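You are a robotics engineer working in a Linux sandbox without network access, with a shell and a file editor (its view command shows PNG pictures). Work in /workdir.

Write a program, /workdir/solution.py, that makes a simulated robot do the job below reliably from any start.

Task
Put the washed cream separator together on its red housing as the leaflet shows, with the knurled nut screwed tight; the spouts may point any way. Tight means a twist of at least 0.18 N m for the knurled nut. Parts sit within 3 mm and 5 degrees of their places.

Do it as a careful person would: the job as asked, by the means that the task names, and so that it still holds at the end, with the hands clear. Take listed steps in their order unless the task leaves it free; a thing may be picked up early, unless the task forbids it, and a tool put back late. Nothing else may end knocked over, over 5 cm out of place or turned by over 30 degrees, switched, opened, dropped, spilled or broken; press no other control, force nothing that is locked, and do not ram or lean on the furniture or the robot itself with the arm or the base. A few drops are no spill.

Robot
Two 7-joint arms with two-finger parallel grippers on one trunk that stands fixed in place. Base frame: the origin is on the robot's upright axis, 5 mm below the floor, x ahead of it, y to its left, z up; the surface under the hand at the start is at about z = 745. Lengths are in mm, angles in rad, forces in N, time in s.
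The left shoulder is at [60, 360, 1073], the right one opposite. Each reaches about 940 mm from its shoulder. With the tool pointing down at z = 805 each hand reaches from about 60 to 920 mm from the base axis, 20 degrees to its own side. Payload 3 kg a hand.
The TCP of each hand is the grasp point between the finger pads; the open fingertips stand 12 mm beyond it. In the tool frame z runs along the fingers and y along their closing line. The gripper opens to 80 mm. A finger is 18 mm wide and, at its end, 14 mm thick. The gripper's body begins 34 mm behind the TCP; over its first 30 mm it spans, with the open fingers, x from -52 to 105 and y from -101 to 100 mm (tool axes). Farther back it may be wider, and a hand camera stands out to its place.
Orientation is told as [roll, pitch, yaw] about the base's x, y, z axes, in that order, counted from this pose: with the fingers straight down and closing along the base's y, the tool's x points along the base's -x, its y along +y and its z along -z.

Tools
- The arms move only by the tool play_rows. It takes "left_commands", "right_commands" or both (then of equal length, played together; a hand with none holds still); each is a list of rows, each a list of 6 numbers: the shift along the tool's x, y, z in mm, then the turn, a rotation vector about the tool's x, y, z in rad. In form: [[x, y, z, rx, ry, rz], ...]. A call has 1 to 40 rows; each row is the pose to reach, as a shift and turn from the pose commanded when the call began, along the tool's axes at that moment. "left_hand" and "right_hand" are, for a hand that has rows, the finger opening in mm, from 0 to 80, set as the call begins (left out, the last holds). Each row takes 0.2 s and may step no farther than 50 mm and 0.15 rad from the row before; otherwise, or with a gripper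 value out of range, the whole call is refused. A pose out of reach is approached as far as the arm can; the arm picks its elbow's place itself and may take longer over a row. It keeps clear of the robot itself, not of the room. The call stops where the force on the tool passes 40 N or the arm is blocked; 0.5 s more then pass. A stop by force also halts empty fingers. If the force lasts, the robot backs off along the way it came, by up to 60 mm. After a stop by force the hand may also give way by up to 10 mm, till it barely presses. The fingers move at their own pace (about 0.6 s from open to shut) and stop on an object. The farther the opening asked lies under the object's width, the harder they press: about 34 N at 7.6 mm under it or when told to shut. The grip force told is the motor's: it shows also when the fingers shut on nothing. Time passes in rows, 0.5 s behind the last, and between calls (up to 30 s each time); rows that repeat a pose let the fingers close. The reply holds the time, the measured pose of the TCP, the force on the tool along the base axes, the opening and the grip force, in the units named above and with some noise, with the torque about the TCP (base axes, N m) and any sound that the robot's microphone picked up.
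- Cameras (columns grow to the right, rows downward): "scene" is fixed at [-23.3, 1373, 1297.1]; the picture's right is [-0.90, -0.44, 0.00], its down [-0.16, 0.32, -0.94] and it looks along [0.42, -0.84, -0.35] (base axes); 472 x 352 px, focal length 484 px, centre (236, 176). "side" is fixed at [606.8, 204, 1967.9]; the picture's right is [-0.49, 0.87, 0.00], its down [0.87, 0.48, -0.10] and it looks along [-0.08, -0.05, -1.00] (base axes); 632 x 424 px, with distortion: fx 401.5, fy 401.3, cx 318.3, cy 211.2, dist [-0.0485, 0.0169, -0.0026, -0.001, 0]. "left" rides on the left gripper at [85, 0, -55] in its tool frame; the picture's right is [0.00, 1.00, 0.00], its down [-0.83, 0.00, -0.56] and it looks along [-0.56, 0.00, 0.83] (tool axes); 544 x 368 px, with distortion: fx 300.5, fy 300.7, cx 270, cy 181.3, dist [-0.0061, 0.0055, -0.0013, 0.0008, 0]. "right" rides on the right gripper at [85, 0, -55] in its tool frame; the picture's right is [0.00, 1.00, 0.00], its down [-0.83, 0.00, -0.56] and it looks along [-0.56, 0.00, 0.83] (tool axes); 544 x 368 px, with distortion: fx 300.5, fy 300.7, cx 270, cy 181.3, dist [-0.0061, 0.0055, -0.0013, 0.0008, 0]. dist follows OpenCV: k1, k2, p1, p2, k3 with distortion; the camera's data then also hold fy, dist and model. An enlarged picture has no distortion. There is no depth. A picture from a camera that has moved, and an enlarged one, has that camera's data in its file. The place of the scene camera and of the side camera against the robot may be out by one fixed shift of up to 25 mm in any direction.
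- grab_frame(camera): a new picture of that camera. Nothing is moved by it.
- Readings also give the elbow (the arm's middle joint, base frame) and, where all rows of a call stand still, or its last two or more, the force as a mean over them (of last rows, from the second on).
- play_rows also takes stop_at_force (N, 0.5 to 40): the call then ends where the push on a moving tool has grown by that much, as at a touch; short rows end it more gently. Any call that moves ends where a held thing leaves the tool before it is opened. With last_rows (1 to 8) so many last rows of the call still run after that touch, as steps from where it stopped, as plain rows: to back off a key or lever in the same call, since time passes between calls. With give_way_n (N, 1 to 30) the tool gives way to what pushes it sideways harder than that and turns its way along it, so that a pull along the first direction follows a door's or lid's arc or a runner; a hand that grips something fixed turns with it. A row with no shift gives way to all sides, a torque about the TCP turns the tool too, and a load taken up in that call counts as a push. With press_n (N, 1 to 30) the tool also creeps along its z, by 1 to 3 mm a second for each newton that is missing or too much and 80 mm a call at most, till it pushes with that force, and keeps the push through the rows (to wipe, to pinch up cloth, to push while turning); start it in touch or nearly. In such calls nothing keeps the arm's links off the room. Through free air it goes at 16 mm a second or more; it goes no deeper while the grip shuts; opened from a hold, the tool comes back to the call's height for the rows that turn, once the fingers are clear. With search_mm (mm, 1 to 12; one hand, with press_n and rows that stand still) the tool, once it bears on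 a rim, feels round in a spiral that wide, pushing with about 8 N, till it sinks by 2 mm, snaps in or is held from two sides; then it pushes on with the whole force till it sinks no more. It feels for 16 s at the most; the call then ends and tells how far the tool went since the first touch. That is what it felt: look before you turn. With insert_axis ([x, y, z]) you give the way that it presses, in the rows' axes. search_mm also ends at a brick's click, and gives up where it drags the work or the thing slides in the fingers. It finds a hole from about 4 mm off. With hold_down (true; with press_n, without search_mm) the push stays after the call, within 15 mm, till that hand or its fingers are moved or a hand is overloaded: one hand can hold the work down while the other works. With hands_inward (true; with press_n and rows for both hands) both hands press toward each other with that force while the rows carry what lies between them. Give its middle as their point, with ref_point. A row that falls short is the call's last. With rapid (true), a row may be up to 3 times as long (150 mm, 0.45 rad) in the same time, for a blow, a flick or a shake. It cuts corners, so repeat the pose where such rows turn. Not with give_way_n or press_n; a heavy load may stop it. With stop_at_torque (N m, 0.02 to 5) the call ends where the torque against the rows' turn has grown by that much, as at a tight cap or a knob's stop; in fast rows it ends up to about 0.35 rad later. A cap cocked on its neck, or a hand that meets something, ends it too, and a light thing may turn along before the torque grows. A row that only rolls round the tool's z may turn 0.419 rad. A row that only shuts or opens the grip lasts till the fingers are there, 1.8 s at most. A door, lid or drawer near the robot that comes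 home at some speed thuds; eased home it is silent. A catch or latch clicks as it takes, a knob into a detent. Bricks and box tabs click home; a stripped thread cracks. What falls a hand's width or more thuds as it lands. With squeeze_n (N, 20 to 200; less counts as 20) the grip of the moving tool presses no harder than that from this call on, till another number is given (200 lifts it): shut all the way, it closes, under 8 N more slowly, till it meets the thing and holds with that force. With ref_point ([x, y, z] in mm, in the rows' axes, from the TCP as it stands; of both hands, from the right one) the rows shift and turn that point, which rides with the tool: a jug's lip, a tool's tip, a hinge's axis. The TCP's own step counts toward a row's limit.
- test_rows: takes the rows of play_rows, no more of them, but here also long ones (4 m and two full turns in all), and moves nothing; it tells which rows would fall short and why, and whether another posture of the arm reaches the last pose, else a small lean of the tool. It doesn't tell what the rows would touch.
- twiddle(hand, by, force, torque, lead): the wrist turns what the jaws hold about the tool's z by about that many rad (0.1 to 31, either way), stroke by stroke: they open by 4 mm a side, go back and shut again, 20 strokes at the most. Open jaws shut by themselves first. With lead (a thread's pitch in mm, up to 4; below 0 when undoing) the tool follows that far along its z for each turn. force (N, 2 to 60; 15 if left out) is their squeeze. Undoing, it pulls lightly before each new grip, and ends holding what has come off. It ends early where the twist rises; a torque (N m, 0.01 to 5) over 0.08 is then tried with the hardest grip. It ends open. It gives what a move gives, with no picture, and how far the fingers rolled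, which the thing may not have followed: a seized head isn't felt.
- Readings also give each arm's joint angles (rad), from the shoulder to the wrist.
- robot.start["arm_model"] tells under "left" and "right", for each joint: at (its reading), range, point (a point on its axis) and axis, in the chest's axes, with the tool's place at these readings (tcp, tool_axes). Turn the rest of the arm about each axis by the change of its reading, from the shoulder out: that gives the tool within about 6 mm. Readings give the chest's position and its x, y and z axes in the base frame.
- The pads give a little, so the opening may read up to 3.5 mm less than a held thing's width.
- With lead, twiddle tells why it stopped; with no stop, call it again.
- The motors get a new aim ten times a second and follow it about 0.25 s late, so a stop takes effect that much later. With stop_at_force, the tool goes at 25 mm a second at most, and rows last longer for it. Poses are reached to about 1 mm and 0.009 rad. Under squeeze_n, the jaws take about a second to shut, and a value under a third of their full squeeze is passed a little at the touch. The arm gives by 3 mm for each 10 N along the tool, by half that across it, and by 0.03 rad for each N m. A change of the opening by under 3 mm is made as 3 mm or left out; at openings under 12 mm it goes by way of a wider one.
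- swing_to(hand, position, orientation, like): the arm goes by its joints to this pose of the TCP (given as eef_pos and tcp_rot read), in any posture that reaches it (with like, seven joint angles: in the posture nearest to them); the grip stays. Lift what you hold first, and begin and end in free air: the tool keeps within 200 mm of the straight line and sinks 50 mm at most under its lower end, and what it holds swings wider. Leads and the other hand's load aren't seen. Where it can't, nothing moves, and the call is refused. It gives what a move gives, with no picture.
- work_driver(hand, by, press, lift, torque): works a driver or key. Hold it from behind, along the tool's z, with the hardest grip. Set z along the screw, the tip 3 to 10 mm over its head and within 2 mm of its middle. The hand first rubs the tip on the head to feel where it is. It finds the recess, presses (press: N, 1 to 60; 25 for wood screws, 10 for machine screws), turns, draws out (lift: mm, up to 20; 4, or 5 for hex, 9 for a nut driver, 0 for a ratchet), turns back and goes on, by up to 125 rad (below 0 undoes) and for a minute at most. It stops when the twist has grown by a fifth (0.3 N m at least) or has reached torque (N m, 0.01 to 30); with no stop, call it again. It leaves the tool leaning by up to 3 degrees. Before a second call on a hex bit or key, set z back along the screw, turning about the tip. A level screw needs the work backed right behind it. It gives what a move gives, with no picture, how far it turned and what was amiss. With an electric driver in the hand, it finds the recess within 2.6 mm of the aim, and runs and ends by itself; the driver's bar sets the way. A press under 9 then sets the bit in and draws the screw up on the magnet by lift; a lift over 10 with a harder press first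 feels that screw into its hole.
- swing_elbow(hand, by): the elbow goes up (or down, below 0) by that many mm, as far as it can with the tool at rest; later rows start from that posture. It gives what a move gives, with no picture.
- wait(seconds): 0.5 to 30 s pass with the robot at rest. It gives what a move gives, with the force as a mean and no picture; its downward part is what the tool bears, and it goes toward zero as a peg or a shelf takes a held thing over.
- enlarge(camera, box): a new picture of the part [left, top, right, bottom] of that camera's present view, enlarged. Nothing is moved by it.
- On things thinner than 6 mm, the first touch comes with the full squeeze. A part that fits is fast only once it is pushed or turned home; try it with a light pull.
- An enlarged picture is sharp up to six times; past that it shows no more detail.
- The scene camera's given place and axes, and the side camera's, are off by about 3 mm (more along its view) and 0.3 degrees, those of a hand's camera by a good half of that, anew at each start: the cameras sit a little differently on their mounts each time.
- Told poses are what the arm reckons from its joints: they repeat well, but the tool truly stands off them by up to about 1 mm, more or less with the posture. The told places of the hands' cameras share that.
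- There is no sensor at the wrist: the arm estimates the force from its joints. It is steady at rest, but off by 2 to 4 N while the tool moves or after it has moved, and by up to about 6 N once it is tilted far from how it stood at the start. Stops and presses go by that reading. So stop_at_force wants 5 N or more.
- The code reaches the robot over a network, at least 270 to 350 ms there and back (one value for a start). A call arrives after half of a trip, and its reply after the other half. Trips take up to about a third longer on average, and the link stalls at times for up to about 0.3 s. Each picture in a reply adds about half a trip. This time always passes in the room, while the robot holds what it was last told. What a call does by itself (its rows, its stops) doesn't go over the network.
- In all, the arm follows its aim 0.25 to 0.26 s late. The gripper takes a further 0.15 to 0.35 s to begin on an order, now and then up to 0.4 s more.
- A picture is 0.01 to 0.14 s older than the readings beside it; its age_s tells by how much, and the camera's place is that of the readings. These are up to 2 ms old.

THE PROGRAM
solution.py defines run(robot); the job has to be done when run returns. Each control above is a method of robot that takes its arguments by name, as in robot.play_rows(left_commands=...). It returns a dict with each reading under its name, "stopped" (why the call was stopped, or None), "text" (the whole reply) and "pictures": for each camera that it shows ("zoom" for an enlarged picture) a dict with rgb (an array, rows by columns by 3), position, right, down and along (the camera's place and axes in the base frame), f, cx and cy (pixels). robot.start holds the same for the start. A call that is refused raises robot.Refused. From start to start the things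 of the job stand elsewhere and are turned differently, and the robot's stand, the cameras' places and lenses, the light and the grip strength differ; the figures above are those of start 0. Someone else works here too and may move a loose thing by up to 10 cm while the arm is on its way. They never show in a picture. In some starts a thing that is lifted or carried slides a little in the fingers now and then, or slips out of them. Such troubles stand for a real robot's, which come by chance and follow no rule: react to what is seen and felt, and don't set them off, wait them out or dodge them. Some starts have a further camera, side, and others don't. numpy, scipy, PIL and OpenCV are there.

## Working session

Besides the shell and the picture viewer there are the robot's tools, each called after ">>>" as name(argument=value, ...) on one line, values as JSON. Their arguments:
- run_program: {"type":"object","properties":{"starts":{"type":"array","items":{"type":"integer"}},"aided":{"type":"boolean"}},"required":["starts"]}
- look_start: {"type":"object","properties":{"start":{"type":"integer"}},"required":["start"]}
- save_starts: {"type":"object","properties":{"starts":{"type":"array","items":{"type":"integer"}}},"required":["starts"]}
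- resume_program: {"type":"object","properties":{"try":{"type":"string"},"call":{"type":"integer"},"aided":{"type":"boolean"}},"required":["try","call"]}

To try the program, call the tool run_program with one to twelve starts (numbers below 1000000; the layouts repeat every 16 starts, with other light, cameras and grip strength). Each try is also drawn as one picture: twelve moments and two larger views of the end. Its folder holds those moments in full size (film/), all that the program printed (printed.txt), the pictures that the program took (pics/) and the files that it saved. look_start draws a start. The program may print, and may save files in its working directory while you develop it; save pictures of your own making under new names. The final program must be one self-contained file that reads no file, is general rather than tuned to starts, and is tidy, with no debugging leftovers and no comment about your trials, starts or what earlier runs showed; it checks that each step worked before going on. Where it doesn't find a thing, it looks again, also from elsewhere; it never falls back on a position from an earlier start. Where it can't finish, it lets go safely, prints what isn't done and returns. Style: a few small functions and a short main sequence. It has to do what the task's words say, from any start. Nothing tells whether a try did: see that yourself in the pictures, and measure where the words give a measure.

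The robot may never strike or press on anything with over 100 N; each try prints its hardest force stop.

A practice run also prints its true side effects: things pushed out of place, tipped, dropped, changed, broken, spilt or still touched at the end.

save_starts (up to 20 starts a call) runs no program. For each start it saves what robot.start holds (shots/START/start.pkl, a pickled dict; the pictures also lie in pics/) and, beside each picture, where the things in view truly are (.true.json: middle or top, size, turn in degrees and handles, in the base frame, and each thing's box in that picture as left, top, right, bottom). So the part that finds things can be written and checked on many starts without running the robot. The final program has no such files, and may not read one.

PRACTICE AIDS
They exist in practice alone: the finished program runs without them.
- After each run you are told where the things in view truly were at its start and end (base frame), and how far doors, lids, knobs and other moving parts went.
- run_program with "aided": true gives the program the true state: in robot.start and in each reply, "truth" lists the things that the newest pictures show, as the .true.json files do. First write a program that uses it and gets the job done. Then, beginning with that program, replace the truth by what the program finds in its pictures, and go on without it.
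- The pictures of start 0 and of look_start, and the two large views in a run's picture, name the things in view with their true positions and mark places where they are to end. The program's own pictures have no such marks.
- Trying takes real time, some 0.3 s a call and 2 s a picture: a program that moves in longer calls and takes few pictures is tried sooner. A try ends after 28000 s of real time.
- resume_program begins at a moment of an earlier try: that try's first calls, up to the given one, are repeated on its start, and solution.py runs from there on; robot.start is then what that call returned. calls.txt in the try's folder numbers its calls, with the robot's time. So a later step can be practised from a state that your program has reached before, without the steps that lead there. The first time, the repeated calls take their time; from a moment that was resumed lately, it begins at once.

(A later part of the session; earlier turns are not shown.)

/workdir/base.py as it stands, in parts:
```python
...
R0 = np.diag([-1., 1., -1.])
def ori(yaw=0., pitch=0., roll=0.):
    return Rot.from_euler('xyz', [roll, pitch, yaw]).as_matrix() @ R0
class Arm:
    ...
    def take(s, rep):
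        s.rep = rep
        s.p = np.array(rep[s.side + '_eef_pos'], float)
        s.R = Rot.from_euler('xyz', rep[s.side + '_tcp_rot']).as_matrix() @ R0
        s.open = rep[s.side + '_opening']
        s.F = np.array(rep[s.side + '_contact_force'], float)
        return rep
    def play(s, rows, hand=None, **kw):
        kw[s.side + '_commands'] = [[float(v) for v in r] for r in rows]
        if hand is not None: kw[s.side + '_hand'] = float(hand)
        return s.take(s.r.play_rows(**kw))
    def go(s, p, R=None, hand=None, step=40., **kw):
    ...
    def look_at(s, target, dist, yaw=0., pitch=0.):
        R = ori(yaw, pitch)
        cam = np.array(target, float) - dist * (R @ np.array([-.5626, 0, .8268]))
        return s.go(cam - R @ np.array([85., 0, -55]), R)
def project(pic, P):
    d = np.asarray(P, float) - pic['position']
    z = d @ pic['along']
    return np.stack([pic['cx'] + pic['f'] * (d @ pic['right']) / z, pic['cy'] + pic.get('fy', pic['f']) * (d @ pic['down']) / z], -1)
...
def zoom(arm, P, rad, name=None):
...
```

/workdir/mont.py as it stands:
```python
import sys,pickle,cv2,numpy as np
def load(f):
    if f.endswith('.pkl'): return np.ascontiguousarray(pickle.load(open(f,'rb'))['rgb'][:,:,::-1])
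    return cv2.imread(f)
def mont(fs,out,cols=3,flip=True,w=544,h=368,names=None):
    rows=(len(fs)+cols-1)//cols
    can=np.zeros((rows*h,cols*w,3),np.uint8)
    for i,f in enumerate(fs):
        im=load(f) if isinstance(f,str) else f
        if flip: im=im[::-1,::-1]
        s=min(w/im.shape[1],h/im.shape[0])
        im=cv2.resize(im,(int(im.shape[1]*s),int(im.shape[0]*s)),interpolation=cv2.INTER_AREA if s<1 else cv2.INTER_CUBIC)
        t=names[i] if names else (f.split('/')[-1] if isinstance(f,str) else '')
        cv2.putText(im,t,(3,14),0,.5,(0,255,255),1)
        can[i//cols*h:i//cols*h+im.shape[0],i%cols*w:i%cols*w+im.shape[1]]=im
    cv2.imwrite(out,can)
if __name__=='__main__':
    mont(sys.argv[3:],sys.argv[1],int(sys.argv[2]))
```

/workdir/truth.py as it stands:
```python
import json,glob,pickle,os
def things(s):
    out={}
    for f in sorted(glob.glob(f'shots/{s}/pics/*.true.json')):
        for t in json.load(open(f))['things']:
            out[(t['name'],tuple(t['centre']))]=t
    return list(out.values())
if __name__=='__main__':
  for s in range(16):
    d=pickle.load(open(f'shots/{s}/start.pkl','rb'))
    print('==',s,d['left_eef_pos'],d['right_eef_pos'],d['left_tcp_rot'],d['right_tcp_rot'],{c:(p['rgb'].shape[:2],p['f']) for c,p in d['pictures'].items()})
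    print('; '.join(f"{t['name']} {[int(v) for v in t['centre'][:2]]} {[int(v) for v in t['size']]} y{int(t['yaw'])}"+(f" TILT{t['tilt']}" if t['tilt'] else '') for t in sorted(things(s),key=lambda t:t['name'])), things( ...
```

View /workdir/pics/m1.png

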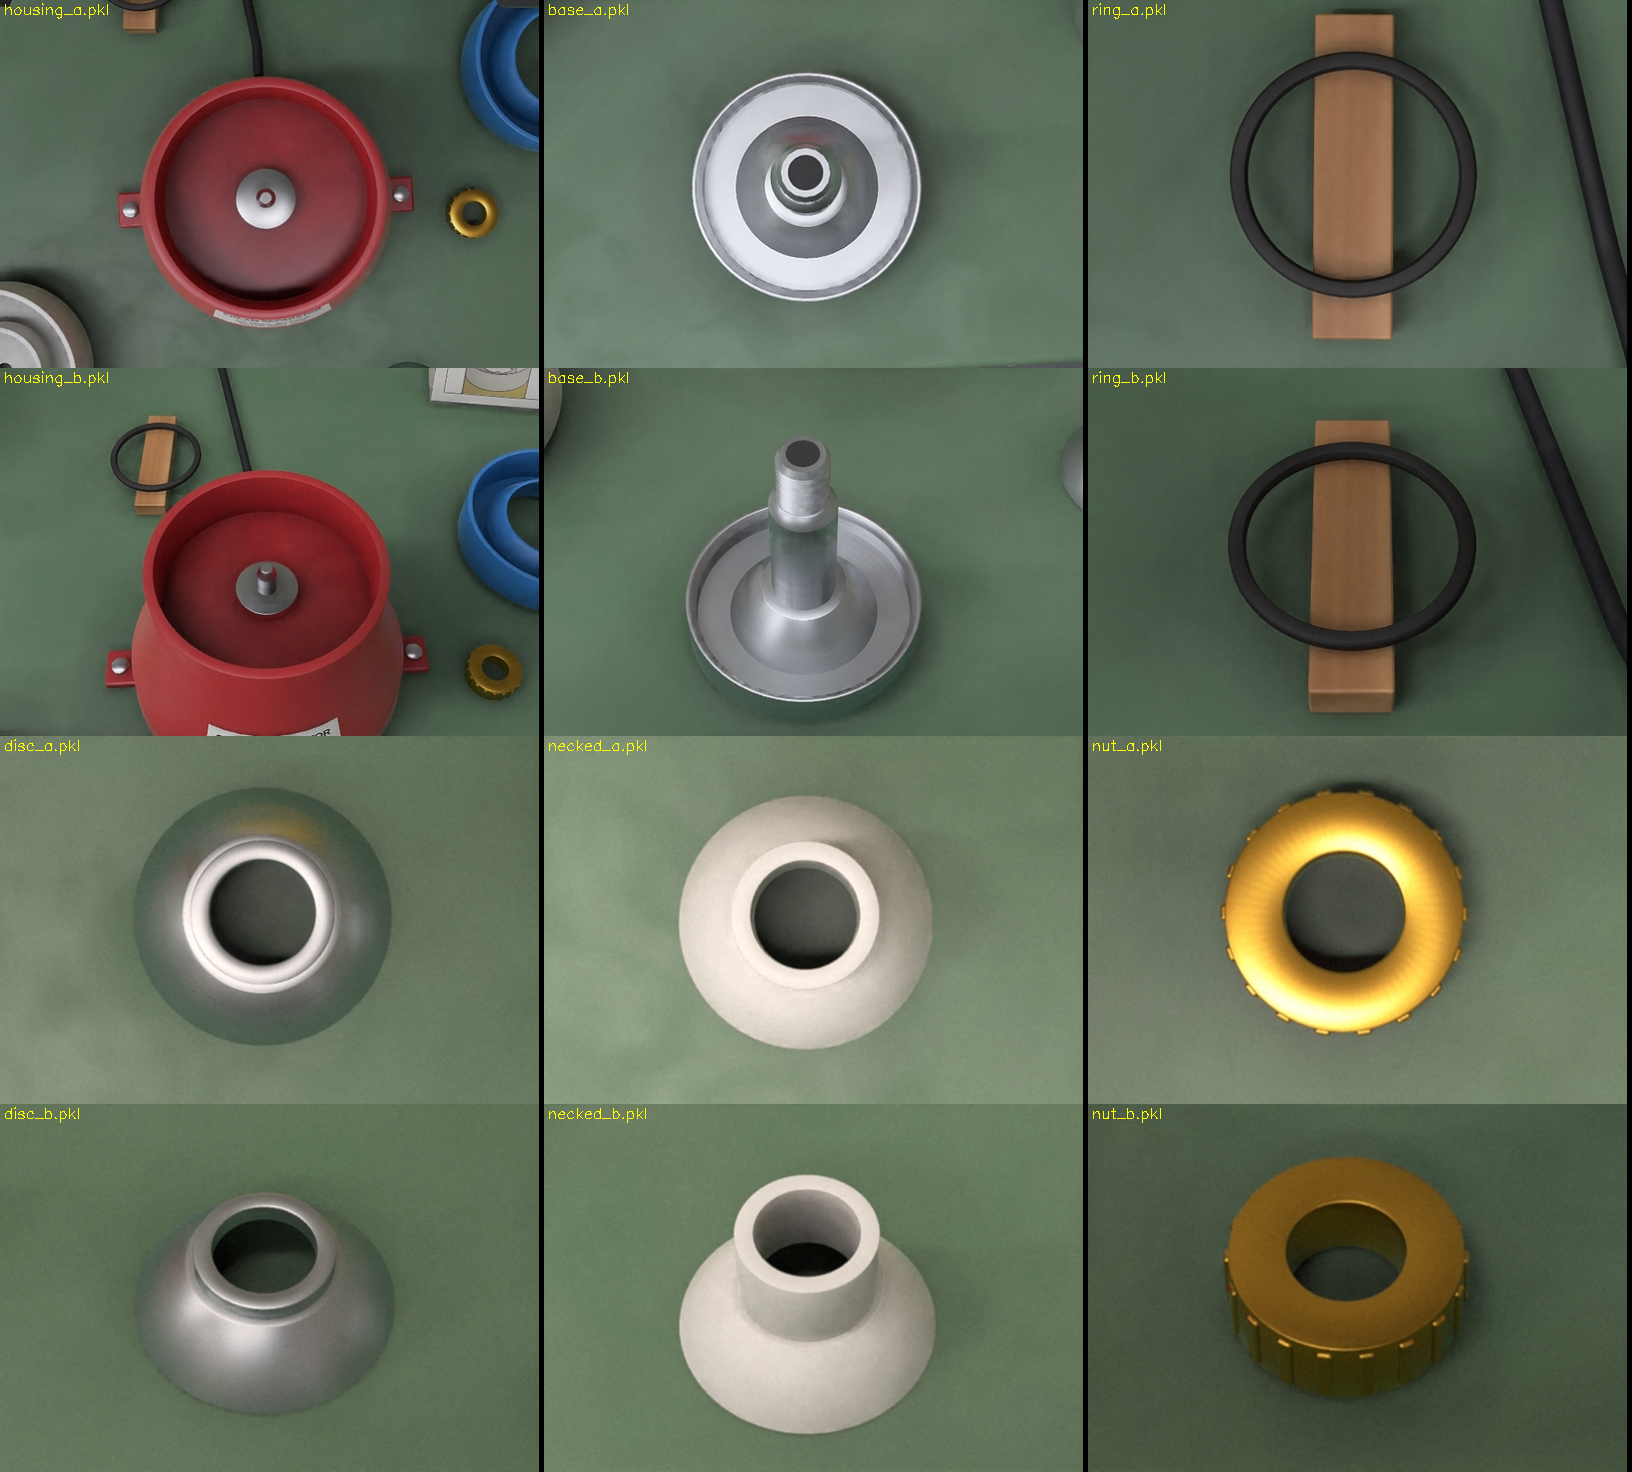

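View /workdir/pics/m2.png

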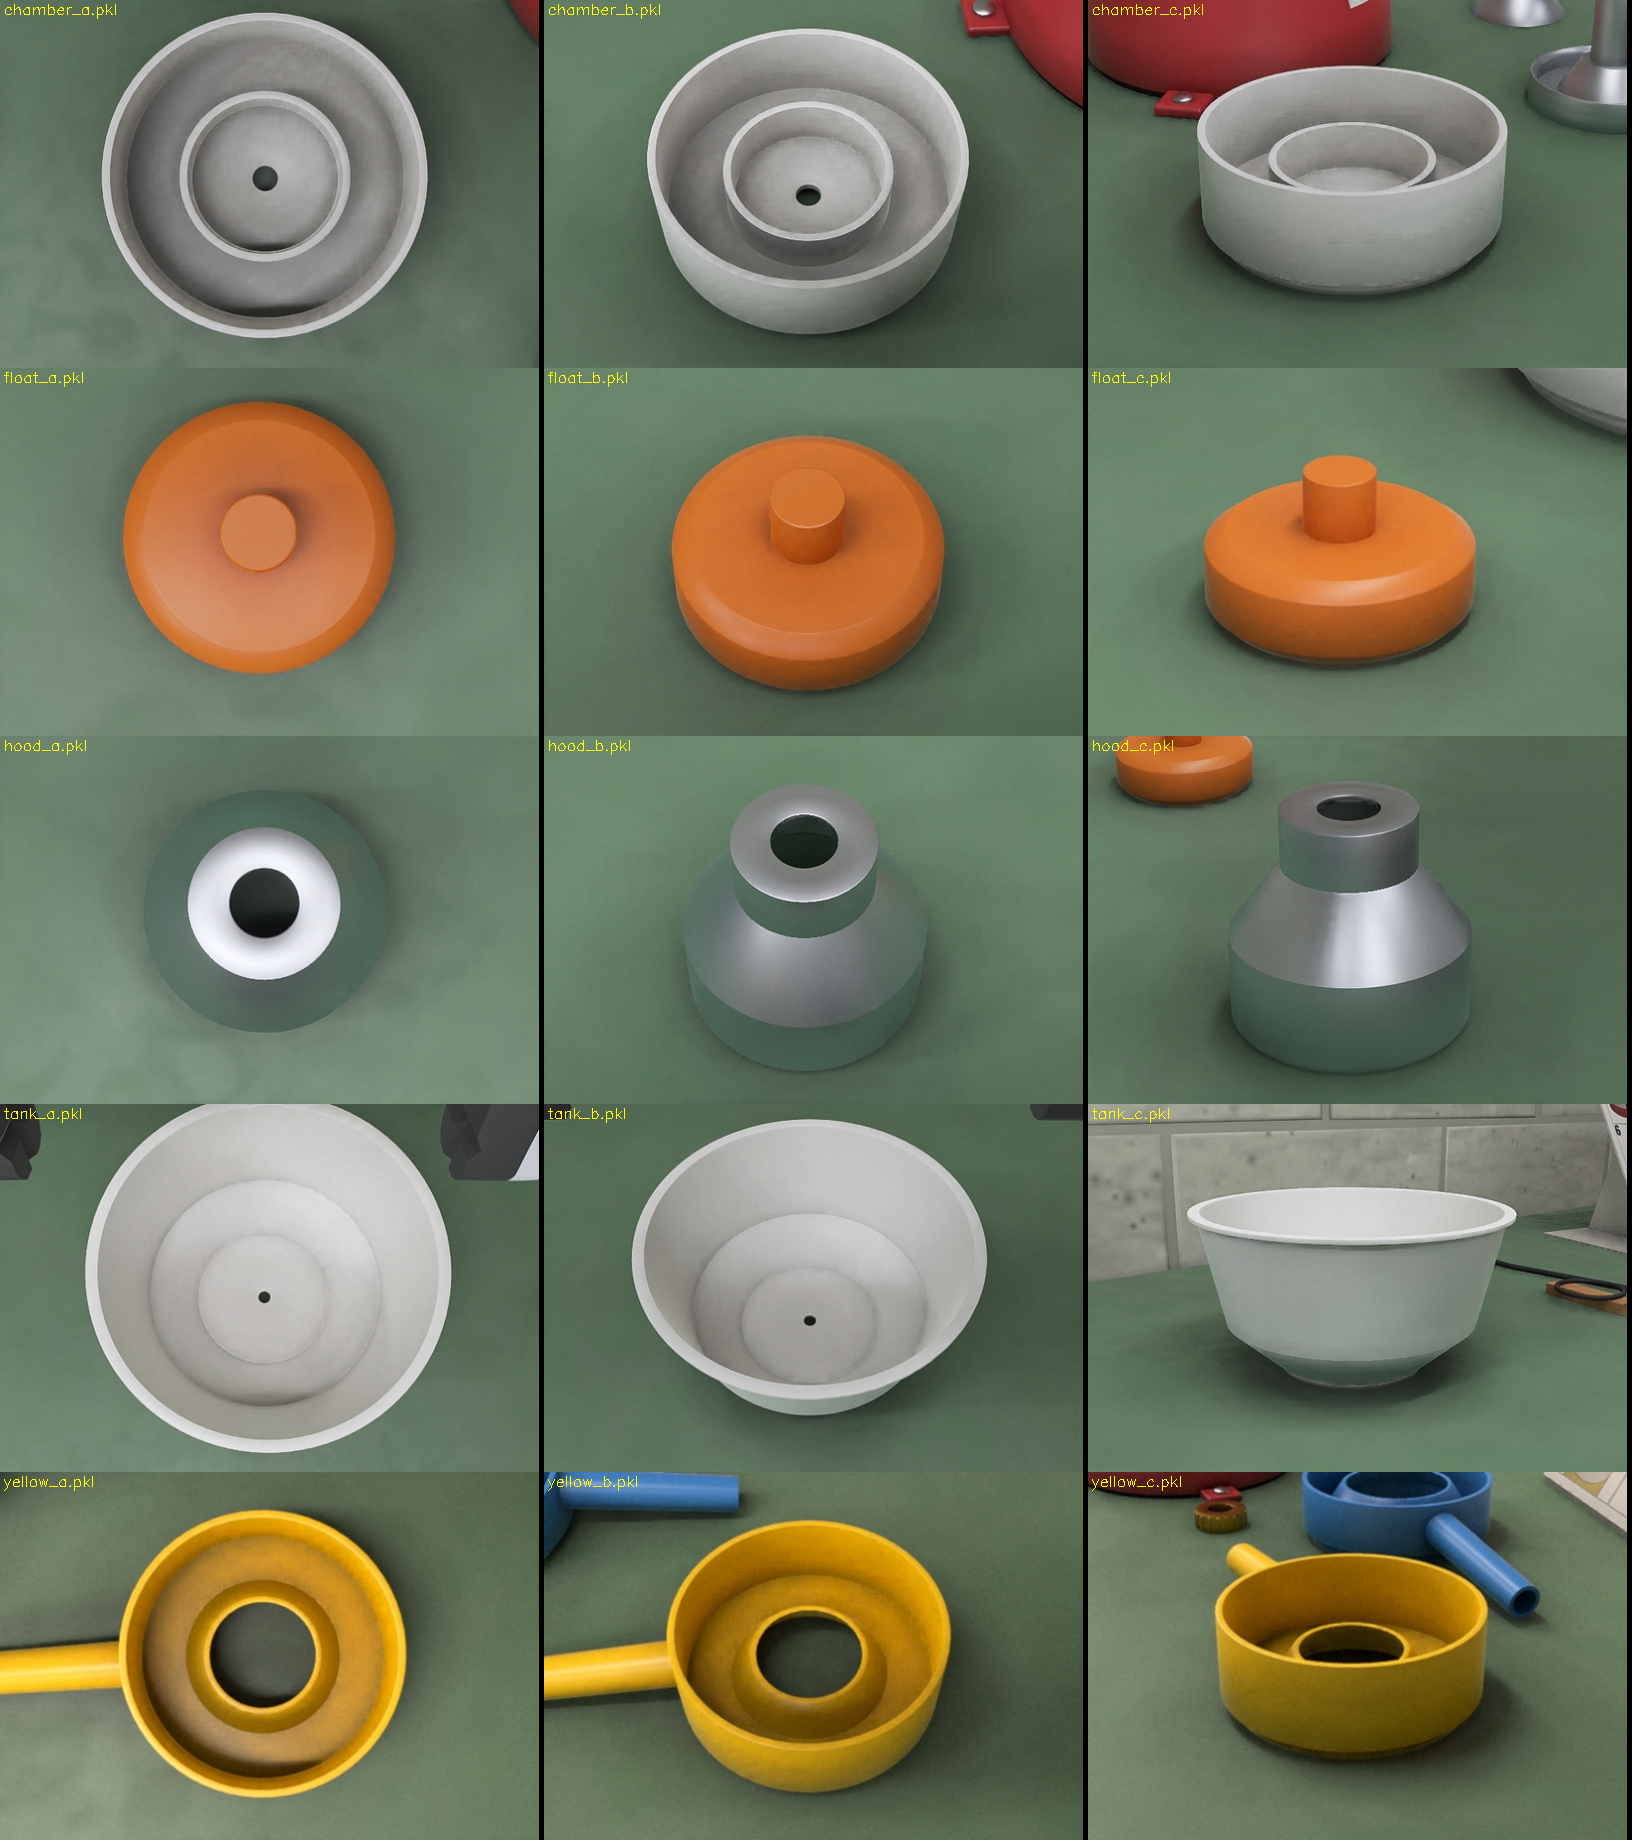

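View /workdir/runs/003_start0/film.png

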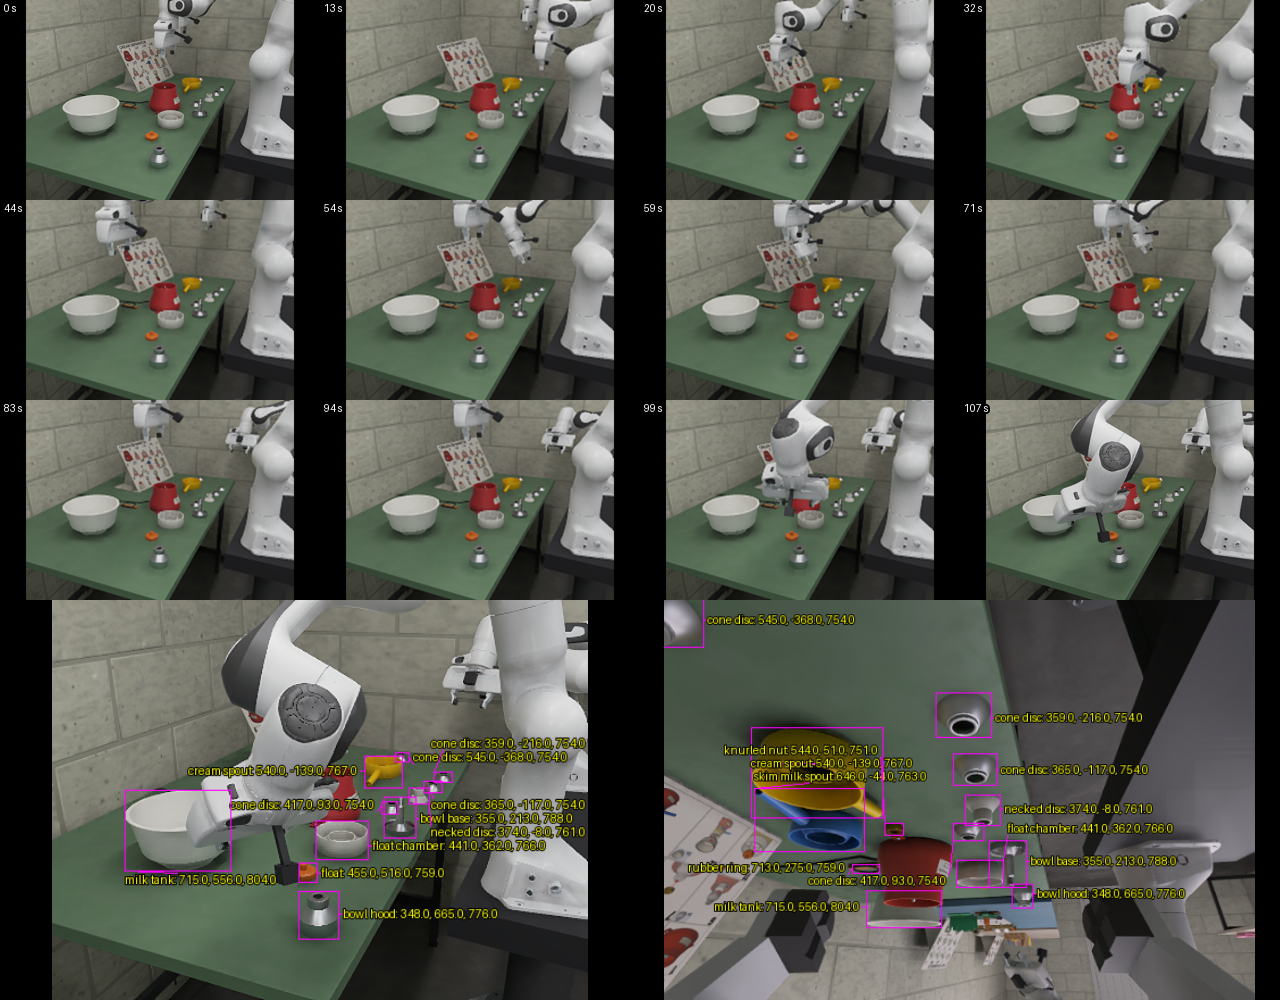

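>>> save_starts(starts=[16,17,18,19,20,21,22,23,24,25,26,27,28,29,30,31,32,48,64,80])

```text
shots/16: start.pkl, pics/000_scene.true.json, pics/000_right.true.json, pics/000_left.true.json, pics/000_side.true.json
shots/17: start.pkl, pics/000_scene.true.json, pics/000_right.true.json, pics/000_left.true.json, pics/000_side.true.json
shots/18: start.pkl, pics/000_scene.true.json, pics/000_right.true.json, pics/000_left.true.json, pics/000_side.true.json
shots/19: start.pkl, pics/000_scene.true.json, pics/000_right.true.json, pics/000_left.true.json, pics/000_side.true.json
shots/20: start.pkl, pics/000_scene.true.json, pics/000_right.true.json, pics/000_left.true.json, pics/000_side.true.json
shots/21: start.pkl, pics/000_scene.true.json, pics/000_right.true.json, pics/000_left.true.json, pics/000_side.true.json
shots/22: start.pkl, pics/000_scene.true.json, pics/000_right.true.json, pics/000_left.true.json, pics/000_side.true.json
shots/23: start.pkl, pics/000_scene.true.json, pics/000_right.true.json, pics/000_left.true.json, pics/000_side.true.json
shots/24: start.pkl, pics/000_scene.true.json, pics/000_right.true.json, pics/000_left.true.json, pics/000_side.true.json
shots/25: start.pkl, pics/000_scene.true.json, pics/000_right.true.json, pics/000_left.true.json, pics/000_side.true.json
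shots/26: start.pkl, pics/000_scene.true.json, pics/000_right.true.json, pics/000_left.true.json, pics/000_side.true.json
shots/27: start.pkl, pics/000_scene.true.json, pics/000_right.true.json, pics/000_left.true.json, pics/000_side.true.json
shots/28: start.pkl, pics/000_scene.true.json, pics/000_right.true.json, pics/000_left.true.json, pics/000_side.true.json
shots/29: start.pkl, pics/000_scene.true.json, pics/000_right.true.json, pics/000_left.true.json, pics/000_side.true.json
shots/30: start.pkl, pics/000_scene.true.json, pics/000_right.true.json, pics/000_left.true.json, pics/000_side.true.json
shots/31: start.pkl, pics/000_scene.true.json, pics/000_right.true.json, pics/000_left.true.json, pics/000_side.true.json
shots/32: start.pkl, pics/000_scene.true.json, pics/000_right.true.json, pics/000_left.true.json, pics/000_side.true.json
shots/48: start.pkl, pics/000_scene.true.json, pics/000_right.true.json, pics/000_left.true.json, pics/000_side.true.json
shots/64: start.pkl, pics/000_scene.true.json, pics/000_right.true.json, pics/000_left.true.json, pics/000_side.true.json
shots/80: start.pkl, pics/000_scene.true.json, pics/000_right.true.json, pics/000_left.true.json, pics/000_side.true.json
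```

```bash
cd /workdir && python3 -c "
from truth import *
for s in [0,16,32,48,64,80,1,17,6,22,12,28]:
    d=pickle.load(open(f'shots/{s}/start.pkl','rb'))
    print('==',s,d['left_eef_pos'],d['right_eef_pos'],{c:(p['f'],p['cx'],p['cy']) for c,p in d['pictures'].items() if c!='scene'})
    print('; '.join(f\"{t['name'][-5:]} {[int(v) for v in t['centre'][:2]]}\"+(f\" TILT{t['tilt']}\" if t['tilt'] else '') for t in sorted(things(s),key=lambda t:t['name'])), things(s)[0]['foot_top_z'])
import os
print([ (s,t['name'],t['tilt']) for s in os.listdir('shots') for t in things(s) if t['tilt']])
print(set((t['name'],tuple(t['size'])) for s in os.listdir('shots') for t in things(s)))
print(sorted(things(s)[0]['foot_top_z'][0] for s in os.listdir('shots')))
"
```

```text
== 0 [500.3, 260.5, 1040.7] [621.2, -194.3, 1077.2] {'right': (300.5, 270.0, 181.3), 'left': (300.5, 270.0, 181.3), 'side': (401.5, 318.3, 211.2)}
 base [355, 213];  hood [348, 665];  disc [417, 93];  disc [545, -368];  disc [365, -117];  disc [359, -216]; spout [540, -139]; float [455, 516]; amber [441, 362]; d nut [544, 51]; aflet [856, -161];  tank [715, 556];  disc [374, -8];  rest [713, 275];  ring [713, 275]; spout [646, -44] [745.0, 831.0]
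== 16 [516.7, 361.5, 1047.5] [540.5, -100.6, 1118.2] {'right': (300.5, 270.0, 181.3), 'left': (300.5, 270.0, 181.3), 'side': (401.6, 318.3, 211.2)}
 base [355, 213];  hood [348, 664];  disc [417, 93];  disc [545, -368];  disc [365, -117];  disc [359, -216]; spout [540, -139]; float [455, 516]; amber [441, 362]; d nut [544, 51]; aflet [856, -161];  tank [715, 556];  disc [374, -8];  rest [713, 274];  ring [713, 274]; spout [645, -44] [745.0, 831.0]
== 32 [480.5, 342.1, 1142.9] [544.8, -176.8, 1103.8] {'right': (300.5, 270.0, 181.3), 'left': (300.5, 270.0, 181.3), 'side': (421.1, 318.3, 211.2)}
 base [355, 213];  hood [348, 665];  disc [417, 93];  disc [545, -368];  disc [365, -117];  disc [359, -216]; spout [540, -139]; float [455, 516]; amber [441, 362]; d nut [544, 51]; aflet [856, -161];  tank [715, 556];  disc [374, -8];  ring [713, 275]; spout [646, -44] [745.0, 831.0]
== 48 [528.6, 257.7, 1036.5] [631.2, -112.9, 1037.6] {'right': (300.5, 270.0, 181.3), 'left': (300.5, 270.0, 181.3), 'side': (459.0, 318.3, 211.2)}
 base [355, 213];  hood [348, 664];  disc [417, 93];  disc [545, -368];  disc [365, -117];  disc [359, -216]; spout [540, -139]; float [455, 516]; amber [441, 362]; d nut [544, 51]; aflet [856, -161];  tank [715, 556];  disc [374, -8];  rest [713, 274];  ring [713, 274]; spout [645, -44] [745.0, 831.0]
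== 64 [538.9, 287.5, 1055.4] [650.2, -117.6, 1112.0] {'right': (300.5, 270.0, 181.3), 'left': (300.5, 270.0, 181.3), 'side': (463.8, 318.3, 211.2)}
 base [355, 213];  hood [348, 664];  disc [417, 93];  disc [545, -368];  disc [365, -117];  disc [359, -216]; spout [540, -139]; float [455, 516]; amber [441, 362]; d nut [544, 51]; aflet [856, -161];  tank [715, 556];  disc [374, -8];  rest [713, 274];  ring [713, 274]; spout [645, -44] [745.0, 831.0]
== 80 [578.7, 289.7, 1134.6] [569.4, -169.5, 1128.7] {'right': (300.5, 270.0, 181.3), 'left': (300.5, 270.0, 181.3), 'side': (457.3, 318.3, 211.2)}
 base [355, 213];  hood [348, 664];  disc [417, 93];  disc [545, -368];  disc [365, -117];  disc [359, -216]; spout [540, -139]; float [455, 516]; amber [441, 362]; d nut [544, 51]; aflet [856, -161];  tank [715, 556];  disc [374, -8];  rest [713, 274];  ring [713, 274]; spout [645, -44] [745.0, 831.0]
== 1 [591.1, 157.4, 1143.8] [489.2, -250.6, 1126.8] {'right': (300.5, 270.0, 181.3), 'left': (300.5, 270.0, 181.3), 'side': (538.6, 318.3, 211.2)}
 base [305, 0];  hood [292, 378];  disc [400, -112];  disc [288, -156];  disc [335, -322];  disc [342, -448]; spout [512, -446]; float [301, 478]; amber [292, 175]; d nut [363, -221]; aflet [769, -288];  tank [501, 400];  disc [574, -74];  rest [689, 98];  ring [689, 98]; spout [539, -226] [743.0, 829.0]
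== 17 [571.0, 135.7, 1138.0] [495.2, -287.2, 1131.0] {'right': (300.5, 270.0, 181.3), 'left': (300.5, 270.0, 181.3), 'side': (538.6, 318.3, 211.2)}
 base [305, 0];  hood [292, 378];  disc [400, -112];  disc [288, -156];  disc [335, -322];  disc [342, -448]; spout [512, -446]; float [301, 478]; amber [292, 175]; d nut [363, -221]; aflet [769, -288];  tank [500, 400];  disc [574, -74];  rest [689, 99];  ring [689, 99]; spout [539, -226] [743.0, 829.0]
== 6 [564.1, 140.5, 1047.6] [576.4, -261.8, 1144.2] {'right': (300.5, 270.0, 181.3), 'left': (300.5, 270.0, 181.3), 'side': (409.7, 318.3, 211.2)}
 base [575, 12];  hood [632, 374];  disc [617, -95];  disc [552, -232];  disc [596, -350];  disc [707, -525]; spout [732, -359]; float [694, 196]; amber [575, 161]; d nut [746, -206];  tank [882, 389];  disc [639, -210];  rest [868, 59];  ring [868, 59]; spout [848, -266] [747.0, 833.0]
== 22 [638.9, 180.6, 1130.8] [576.8, -391.6, 1116.6] {'right': (300.5, 270.0, 181.3), 'left': (300.5, 270.0, 181.3), 'side': (462.7, 318.3, 211.2)}
 base [575, 12];  hood [632, 374];  disc [617, -95];  disc [552, -232];  disc [596, -350];  disc [707, -525]; spout [732, -359]; float [694, 196]; amber [575, 161]; d nut [746, -206];  tank [882, 389];  disc [639, -210];  ring [868, 59]; spout [848, -266] [747.0, 833.0]
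== 12 [658.4, 218.5, 1115.9] [459.2, -270.2, 1088.0] {'right': (300.5, 270.0, 181.3), 'left': (300.5, 270.0, 181.3), 'side': (453.8, 318.3, 211.2)}
 base [604, -1];  hood [518, 404];  disc [556, -173];  disc [593, -286];  disc [586, -478];  disc [609, -362]; spout [761, -410]; float [550, 301]; amber [559, 128]; d nut [885, -324];  tank [773, 365];  disc [703, -223];  rest [819, 109];  ring [819, 109]; spout [876, -137] [740.0, 826.0]
== 28 [519.2, 109.5, 1051.1] [621.8, -304.4, 1137.4] {'right': (300.5, 270.0, 181.3), 'left': (300.5, 270.0, 181.3), 'side': (333.7, 318.3, 211.2)}
 base [604, -1];  hood [518, 404];  disc [556, -173];  disc [593, -286];  disc [586, -478];  disc [609, -362]; spout [761, -410]; float [550, 301]; amber [559, 128]; d nut [885, -324];  tank [773, 365];  disc [703, -223];  rest [819, 109];  ring [819, 109]; spout [876, -137] [740.0, 826.0]
[]
{('rubber ring', (68.0, 68.0, 4.0)), ('cone disc', (57.0, 57.0, 19.0)), ('float', (52.0, 52.0, 29.0)), ('ring rest', (90.0, 22.0, 12.0)), ('milk tank', (231.0, 231.0, 118.0)), ('skim milk spout', (204.0, 116.0, 37.0)), ('bowl base', (76.0, 76.0, 86.0)), ('leaflet', (420.0, 193.0, 265.0)), ('knurled nut', (33.0, 33.0, 12.0)), ('float chamber', (116.0, 116.0, 43.0)), ('necked disc', (57.0, 57.0, 33.0)), ('bowl hood', (68.0, 68.0, 62.0)), ('cream spout', (204.0, 116.0, 45.0))}
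[731.0, 731.0, 731.0, 731.0, 737.0, 737.0, 739.0, 739.0, 740.0, 740.0, 740.0, 740.0, 741.0, 741.0, 742.0, 742.0, 743.0, 743.0, 745.0, 745.0, 745.0, 745.0, 745.0, 745.0, 745.0, 745.0, 747.0, 747.0, 747.0, 747.0, 748.0, 748.0, 749.0, 749.0, 750.0, 750.0]
```

```bash
cd /workdir && python3 -c "
from base import *
np.set_printoptions(precision=4,suppress=True,linewidth=200)
for s in [0,16,32,1,17,2,3]:
    d=pickle.load(open(f'shots/{s}/start.pkl','rb'))
    for c in ['left','right']:
        R=Rot.from_euler('xyz',d[c+'_tcp_rot']).as_matrix()@R0
        p=d['pictures'][c]
        print(s,c,R.T@(p['position']-d[c+'_eef_pos']),R.T@p['along'],R.T@p['right'], np.array(d['arm_model'][c]['tcp'])+d['chest position']-d[c+'_eef_pos'])
import re
L=[l for l in open('runs/003_start0/printed.txt')][1:15]
names=[n+x for n in 'housing base ring chamber float hood tank'.split() for x in ('_a','_b')]
for l,n in zip(L,names):
    m=re.findall(r'\[([^\]]*)\]',l)
    pos=np.array(m[1].split(),float); R=Rot.from_euler('xyz',np.array(m[2].split(','),float)).as_matrix()@R0
    p=pickle.load(open(f'runs/003_start0/{n}.pkl','rb'))
    print(n,R.T@(p['position']-pos),R.T@p['along'],R.T@p['right'],p['f'],p['rgb'].shape)
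"
```

```text
0 left [ 84.5005   0.4155 -54.8   ] [-0.5626  0.0007  0.8268] [ 0.      1.     -0.0007] [ 0.1 -0.3  0. ]
0 right [ 85.0002  -0.03   -55.6   ] [-0.563   0.0004  0.8265] [ 0.0004  1.     -0.0002] [ 0.  -0.1  0.1]
16 left [ 84.3   0.4 -55.1] [-0.5612 -0.0008  0.8277] [-0.0011  1.      0.0002] [ 0.1 -0.2  0. ]
16 right [ 85.2  -0.3 -55.7] [-0.5612 -0.0002  0.8276] [-0.0001  1.      0.0001] [ 0.  -0.2  0. ]
32 left [ 84.4   0.7 -55. ] [-0.5611  0.      0.8277] [ 0.      1.     -0.0001] [ 0.1 -0.1  0.2]
32 right [ 85.   -0.4 -55.7] [-0.5617  0.0005  0.8273] [0.0017 1.     0.0005] [ 0.  -0.2  0.1]
1 left [ 84.2274   0.6094 -54.7207] [-0.5623 -0.0003  0.8269] [-0.0002  1.      0.0001] [ 0.2  0.  -0.1]
1 right [ 85.1  -0.2 -55.6] [-0.5626 -0.0006  0.8268] [-0.0002  1.      0.0007] [0.1 0.  0.1]
17 left [ 84.5   0.5 -54.9] [-0.5621  0.0014  0.8271] [0.0028 1.     0.0003] [ 0.2 -0.1  0.1]
17 right [ 85.1005   0.0447 -55.5   ] [-0.5626  0.001   0.8267] [0.0025 1.     0.0005] [0.2 0.2 0.1]
2 left [ 84.5012   0.6408 -54.8988] [-0.5616 -0.0009  0.8274] [0.001  1.     0.0018] [0.  0.5 0.2]
2 right [ 85.4443  -0.0116 -55.7856] [-0.5618 -0.0003  0.8273] [-0.0007  1.      0.    ] [0.  0.3 0.2]
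3 left [ 84.5   0.5 -54.8] [-0.5625 -0.0001  0.8268] [-0.0009  1.     -0.0004] [ 0.  -0.2 -0.1]
3 right [ 85.    0.1 -55.7] [-0.5631  0.0002  0.8264] [-0.0013  1.     -0.0011] [ 0.1 -0.1  0. ]
housing_a [ 84.6421   0.6134 -54.8628] [-0.5624  0.0002  0.8269] [0.0012 1.     0.0006] 611.0 (371, 544, 3)
housing_b [ 84.5086   0.5376 -54.9311] [-0.5627  0.0001  0.8267] [-0.0001  1.     -0.0001] 671.4 (371, 544, 3)
base_a [ 83.9786   0.7228 -54.8021] [-0.5623  0.0007  0.8269] [ 0.0007  1.     -0.0004] 1007.8 (371, 544, 3)
base_b [ 83.7965   0.9735 -54.4991] [-0.5601 -0.0002  0.8284] [-0.0008  1.     -0.0002] 1110.9 (371, 544, 3)
ring_a [ 84.0289   0.4969 -54.3836] [-0.5611  0.0015  0.8277] [ 0.0011  1.     -0.0009] 1103.5 (371, 544, 3)
ring_b [ 84.4841   0.8191 -54.635 ] [-0.5601  0.0002  0.8286] [-0.0006  1.     -0.0008] 1219.3 (371, 544, 3)
chamber_a [ 84.3623   0.0088 -55.1369] [-0.5584  0.0022  0.8296] [ 0.0015  1.     -0.0016] 788.5 (371, 544, 3)
chamber_b [ 84.8093   1.1911 -55.4262] [-0.5615 -0.0007  0.8275] [-0.0004  1.      0.0006] 868.2 (371, 544, 3)
float_a [ 84.9999   0.5027 -55.047 ] [-0.5619  0.0007  0.8273] [ 0.0005  1.     -0.0007] 1585.8 (371, 544, 3)
float_b [ 83.8565   0.842  -54.8146] [-0.5625  0.0008  0.8268] [0.0016 1.     0.0002] 1738.8 (371, 544, 3)
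hood_a [ 84.2028  -0.0423 -54.617 ] [-0.5602  0.0037  0.8283] [ 0.0026  1.     -0.0027] 1103.5 (371, 544, 3)
hood_b [ 83.7891   0.774  -54.5165] [-0.5607  0.0002  0.828 ] [-0.0004  1.     -0.0006] 1218.6 (371, 544, 3)
tank_a [ 84.2991   0.1154 -54.3763] [-0.5625  0.0013  0.8269] [ 0.0009  1.     -0.001 ] 530.8 (371, 544, 3)
tank_b [ 85.1114   0.3887 -55.6308] [-0.5625  0.0006  0.8268] [-0.0015  1.     -0.0017] 584.5 (371, 544, 3)
```

```bash
cd /workdir && cat > meas.py <<'E'
# measure (r,z) circles of a part: edge-energy map over (r,z), given the axis
from base import *
from scipy.ndimage import map_coordinates, maximum_filter
from scipy.optimize import minimize
import sys
def grad(pic):
    im=cv2.GaussianBlur(pic['rgb'].astype(np.float32),(0,0),0.8)
    return cv2.Sobel(im,cv2.CV_32F,1,0)/8,cv2.Sobel(im,cv2.CV_32F,0,1)/8
A=np.linspace(0,2*np.pi,120,endpoint=False)
def score(pic,g,c,r,z):
    r=np.atleast_1d(r)[:,None]; z=np.atleast_1d(z)[:,None]
    P=np.stack([c[0]+r*np.cos(A),c[1]+r*np.sin(A),c[2]+z+0*A+0*r],-1)
    Q=np.stack([c[0]+r*np.cos(A+.01),c[1]+r*np.sin(A+.01),c[2]+z+0*A+0*r],-1)
    u=project(pic,P).astype(np.float32); t=project(pic,Q)-u; t/=np.linalg.norm(t,axis=-1,keepdims=True)
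    gx=cv2.remap(g[0],u[...,0],u[...,1],cv2.INTER_LINEAR); gy=cv2.remap(g[1],u[...,0],u[...,1],cv2.INTER_LINEAR)
    n=np.linalg.norm(gx*t[...,1:]-gy*t[...,:1],axis=-1); a=np.linalg.norm(gx*t[...,:1]+gy*t[...,1:],axis=-1)
    return np.sqrt(np.maximum(n-1.5*a,0)).mean(-1)
def rzmap(pic,c,key,rmax,zmax):
    g=grad(pic)
    best=max(((score(pic,g,[c[0]+dx,c[1]+dy,c[2]],key[0]+dr,key[1])[0],dx,dy,dr) for dx in np.arange(-5,5.1,.5) for dy in np.arange(-5,5.1,.5) for dr in (-.5,0,.5)))
    o=minimize(lambda x:-score(pic,g,[c[0]+x[0],c[1]+x[1],c[2]],key[0]+x[2],key[1])[0],np.array(best[1:])+.01,method='Nelder-Mead',options=dict(initial_simplex=np.array(best[1:])+np.vstack([np.zeros(3),np.eye(3)*.3]))).x
    cc=[c[0]+o[0],c[1]+o[1],c[2]]
    rs=np.arange(1,rmax,.1); zs=np.arange(-3,zmax,.2)
    return np.array([score(pic,g,cc,rs,z) for z in zs]),rs,zs,cc,o[2]
if __name__=='__main__':
  d='runs/003_start0/'
  items=[('base',[355,213],(38,16),42,90,'ab'),('ring',[713,275],(34,14),38,22,'ab'),('chamber',[441,362],(58,43),62,48,'abc'),('float',[455,516],(7,29),30,33,'abc'),('hood',[348,665],(19,62),38,66,'abc'),('tank',[715,556],(115.5,118),120,124,'abc'),
      ('disc',[365,-117],(11.5,19),32,24,'abc'),('necked',[374,-8],(15,33),32,38,'ab'),('nut',[544,51],(8.2,12),20,16,'ab'),('blue',[644,0],(58,37),62,42,'ab'),('yellow',[543,-183],(58,45),62,50,'abc')]
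  for n,c,key,rm,zm,vs in items:
    Ms=[]
    for v in vs:
        M,rs,zs,cc,dr=rzmap(pickle.load(open(d+n+'_'+v+'.pkl','rb')),c+[745],key,rm,zm); Ms.append(M)
        print(n,v,np.round(cc,1),round(dr,2),end='; ')
    M=np.prod(Ms,0)**(1/len(Ms))
    pk=np.argwhere((M==maximum_filter(M,(15,15))))
    pk=sorted(pk,key=lambda p:-M[tuple(p)])[:12]
    print('\n   ',[(round(float(rs[j]),1),round(float(zs[i]),1),round(float(M[i,j]),1)) for i,j in pk])
E
python3 meas.py; d=runs/003_start0; python3 mont.py pics/m1.png 3 $d/disc_c.pkl $d/blue_{a,b}.pkl
```

```text
base a [356.  215.7 745. ] -0.66; base b [355.2 216.2 745. ] -0.61; 
    [(37.4, 16.0, 7.4), (4.5, 88.0, 6.9), (23.9, 7.8, 5.0), (34.2, 8.8, 4.5), (6.2, 87.8, 4.3), (38.3, 8.0, 3.8), (38.5, 1.2, 3.5), (34.4, 14.0, 3.5), (9.9, 65.8, 3.3), (6.3, 68.2, 3.2), (33.5, 21.8, 3.1), (9.9, 23.4, 3.1)]
ring a [714.8 276.3 745. ] -0.18; ring b [715.6 276.5 745. ] -0.01; 
    [(33.8, 14.2, 4.5), (28.9, 12.6, 4.1), (30.1, 4.8, 2.5), (28.6, 21.0, 2.4), (29.9, 7.4, 2.3), (34.3, 5.2, 2.2), (32.8, 20.4, 2.2), (31.2, 17.8, 1.4), (11.3, 7.2, 1.2), (10.9, 19.2, 1.2), (11.2, 9.0, 1.2), (11.5, 2.0, 1.2)]
chamber a [442.3 363.7 745. ] -0.03; chamber b [442.5 364.4 745. ] 0.12; chamber c [443.6 361.3 745. ] 0.05; 
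    [(58.0, 43.0, 7.4), (32.0, 29.0, 6.4), (55.1, 43.0, 5.4), (29.1, 29.0, 5.2), (5.0, 9.6, 4.1), (29.7, 25.2, 2.6), (58.0, 7.0, 2.5), (28.9, 10.2, 2.3), (56.2, 3.2, 2.0), (52.6, 45.6, 2.0), (55.1, 10.0, 1.9), (31.4, 8.6, 1.9)]
float a [456.9 517.9 745. ] -0.2; float b [456.6 518.  745. ] -0.18; float c [458.2 515.8 745. ] -0.07; 
    [(26.0, 14.2, 4.5), (6.8, 29.0, 4.1), (22.0, 17.2, 2.4), (26.2, 3.4, 2.1), (7.0, 17.2, 2.0), (26.6, 1.0, 1.7), (25.5, 19.2, 1.5), (24.2, -0.8, 1.4), (7.1, 22.4, 1.3), (7.1, 25.0, 1.1), (22.5, 12.0, 1.1), (21.6, 22.0, 1.0)]
hood a [349.8 667.  745. ] -0.33; hood b [350.2 667.3 745. ] -0.24; hood c [351.9 662.6 745. ] -0.12; 
    [(8.6, 62.0, 7.9), (18.7, 62.0, 4.8), (19.0, 46.2, 3.5), (33.8, 26.0, 2.2), (8.9, 54.6, 2.0), (8.8, 58.0, 2.0), (19.0, 55.8, 1.8), (9.8, 49.0, 1.7), (10.8, 58.8, 1.6), (13.7, 59.4, 1.6), (16.5, 58.4, 1.6), (10.1, 32.0, 1.6)]
tank a [716.5 558.3 745. ] -0.51; tank b [716.3 558.3 745. ] -0.16; tank c [717.7 557.  745. ] -0.21; 
    [(115.1, 118.0, 7.2), (107.2, 118.4, 4.1), (4.8, 10.0, 3.7), (91.0, 35.6, 2.4), (54.8, 2.6, 1.7), (2.9, -1.6, 1.7), (113.2, 112.6, 1.4), (54.8, 12.2, 1.3), (54.9, 18.0, 1.2), (87.2, 42.4, 1.2), (88.3, 76.2, 1.1), (57.4, 15.0, 1.1)]
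disc a [ 365.8 -115.7  745. ] -0.67; disc b [ 366.  -115.8  745. ] -0.73; disc c [ 364.9 -115.4  745. ] -0.77; 
    [(10.8, 19.0, 7.6), (14.6, 19.0, 4.5), (12.6, 17.8, 3.5), (16.1, 16.0, 3.5), (11.2, 13.4, 3.4), (14.8, 15.2, 3.4), (15.9, 21.4, 2.3), (27.7, 0.6, 2.2), (11.3, 8.2, 2.1), (16.2, 11.8, 1.7), (16.7, 5.8, 1.6), (12.0, 1.6, 1.5)]
necked a [375.   -6.8 745. ] -0.6; necked b [374.2  -6.8 745. ] -0.47; 
    [(10.7, 33.0, 8.1), (14.5, 33.0, 5.3), (27.7, 0.4, 4.6), (11.0, 27.6, 3.7), (10.7, 37.8, 3.5), (10.6, 14.8, 3.3), (14.0, 37.8, 2.6), (12.5, 11.6, 2.6), (14.7, 27.6, 2.4), (10.9, 9.0, 2.4), (12.3, 36.0, 2.1), (10.5, 18.6, 2.0)]
nut a [544.6  52.4 745. ] 0.02; nut b [544.5  52.8 745. ] -0.02; 
    [(8.2, 12.0, 6.0), (15.9, 11.8, 3.9), (8.9, 0.6, 2.6), (16.2, 0.6, 2.2), (12.4, 6.0, 2.0), (10.6, 8.4, 1.7), (16.1, 5.4, 1.5), (9.7, 14.6, 1.4), (13.4, 15.8, 1.3), (6.2, 14.8, 1.2), (6.0, 8.6, 1.1), (11.0, -2.4, 1.1)]
blue a [6.436e+02 4.000e-01 7.450e+02] 0.2; blue b [643.3   1.1 745. ] 0.29; 
    [(31.4, 32.8, 6.4), (55.2, 37.0, 5.5), (58.2, 37.0, 4.8), (33.7, 33.4, 3.8), (59.0, 32.8, 3.7), (33.8, 29.6, 3.6), (56.3, 32.4, 3.4), (41.7, 21.0, 2.9), (34.3, 15.0, 2.8), (59.4, 22.0, 2.5), (58.1, 6.6, 2.5), (39.8, 6.2, 2.5)]
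yellow a [ 543.3 -182.1  745. ] 0.22; yellow b [ 543.  -181.8  745. ] 0.33; yellow c [ 542.2 -181.1  745. ] 0.42; 
    [(23.1, 23.8, 7.3), (58.3, 45.0, 6.5), (55.2, 45.0, 5.6), (25.6, 24.2, 4.3), (58.1, 6.6, 2.7), (23.8, 11.6, 2.2), (56.5, 3.4, 2.2), (35.5, 5.0, 2.1), (55.2, 10.0, 2.1), (22.6, 32.0, 2.1), (32.3, 32.4, 1.9), (56.9, 0.2, 1.9)]
```

View /workdir/pics/m1.png

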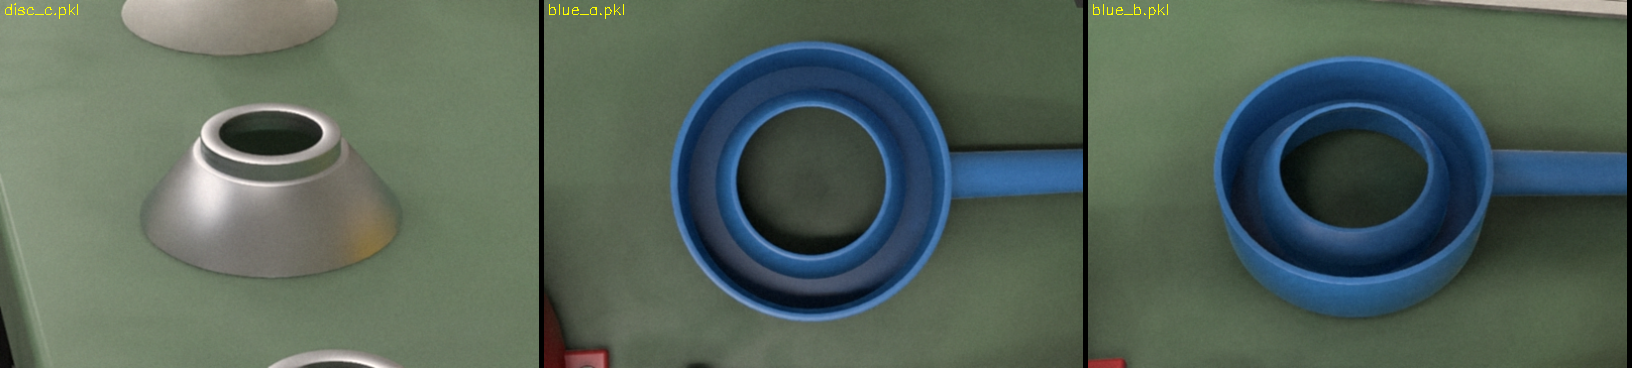

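```bash
cd /workdir && cat base.py > solution.py; cat >> solution.py <<'E'
np.set_printoptions(precision=2,suppress=True)
def goc(A,p,R,hand=None,rest=0,**kw):
    d=A.cR.T@(np.array(p,float)-A.cp); w=Rot.from_matrix(A.cR.T@R).as_rotvec()
    n=int(max(1,np.ceil(np.linalg.norm(d)/40),np.ceil(np.linalg.norm(w)/.14)))
    rows=[np.r_[d,w]*(i+1)/n for i in range(n)]
    A.play(rows+rows[-1:]*rest,hand,**kw); A.cp,A.cR=np.array(p,float),R
    err=lambda:(A.p-A.cp,1000*Rot.from_matrix(A.R@A.cR.T).as_rotvec())
    e=err(); A.take(A.r.wait(seconds=.5)); e2=err(); A.take(A.r.wait(seconds=1.5))
    print(A.cp,*e,'|',*e2,'|',*err(),A.F)
def run(robot):
    R = Arm(robot, 'right'); L = Arm(robot,'left')
    goc(R,[450,-300,1050],ori())
    for p in ([560,190,1000],[560.5,190,1000],[561,190,1000],[561.5,190,1000],[561,190.5,1000],[561,191,1000],[561,191.5,1000],[561,191,1000],[561,190.5,1000],[561,190,1000],[561,190,990],[561,190,980],[561,190,960],[561,190,940],[561,190,1000],[400,400,1000],[560,190,1000],[700,100,1000],[560,190,1000]):
        goc(L,p,ori())
    H=[560,190,860]
    for i,(yaw,pitch,d) in enumerate([(0,0,250),(1.2,0,250),(-1.2,0,250),(-2.4,0,250),(0,.5,250),(0,-.4,300)]):
        L.look_at(H,d,yaw,pitch); L.take(robot.wait(seconds=.5)); zoom(L,H,90,f'housing_{i}')
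    L.go([500,100,1050],ori(-1.57),hand=30)
    R.look_at([500,100,1060],330,1.3,-.75); R.take(robot.wait(seconds=.5)); zoom(R,[500,100,1060],50,'fing_a'); zoom(R,[500,100,1100],120,'fing_b')
    L.go([500,100,1050],ori(0),hand=30); zoom(R,[500,100,1060],50,'fing_c'); zoom(R,[500,100,1100],120,'fing_d')
    for o in (80,30,3):
        L.play([[0]*6]*4,o); pickle.dump(robot.grab_frame(camera='left')['pictures']['left'],open(f'own{o}.pkl','wb'))
E
```

```text
(no output)
```

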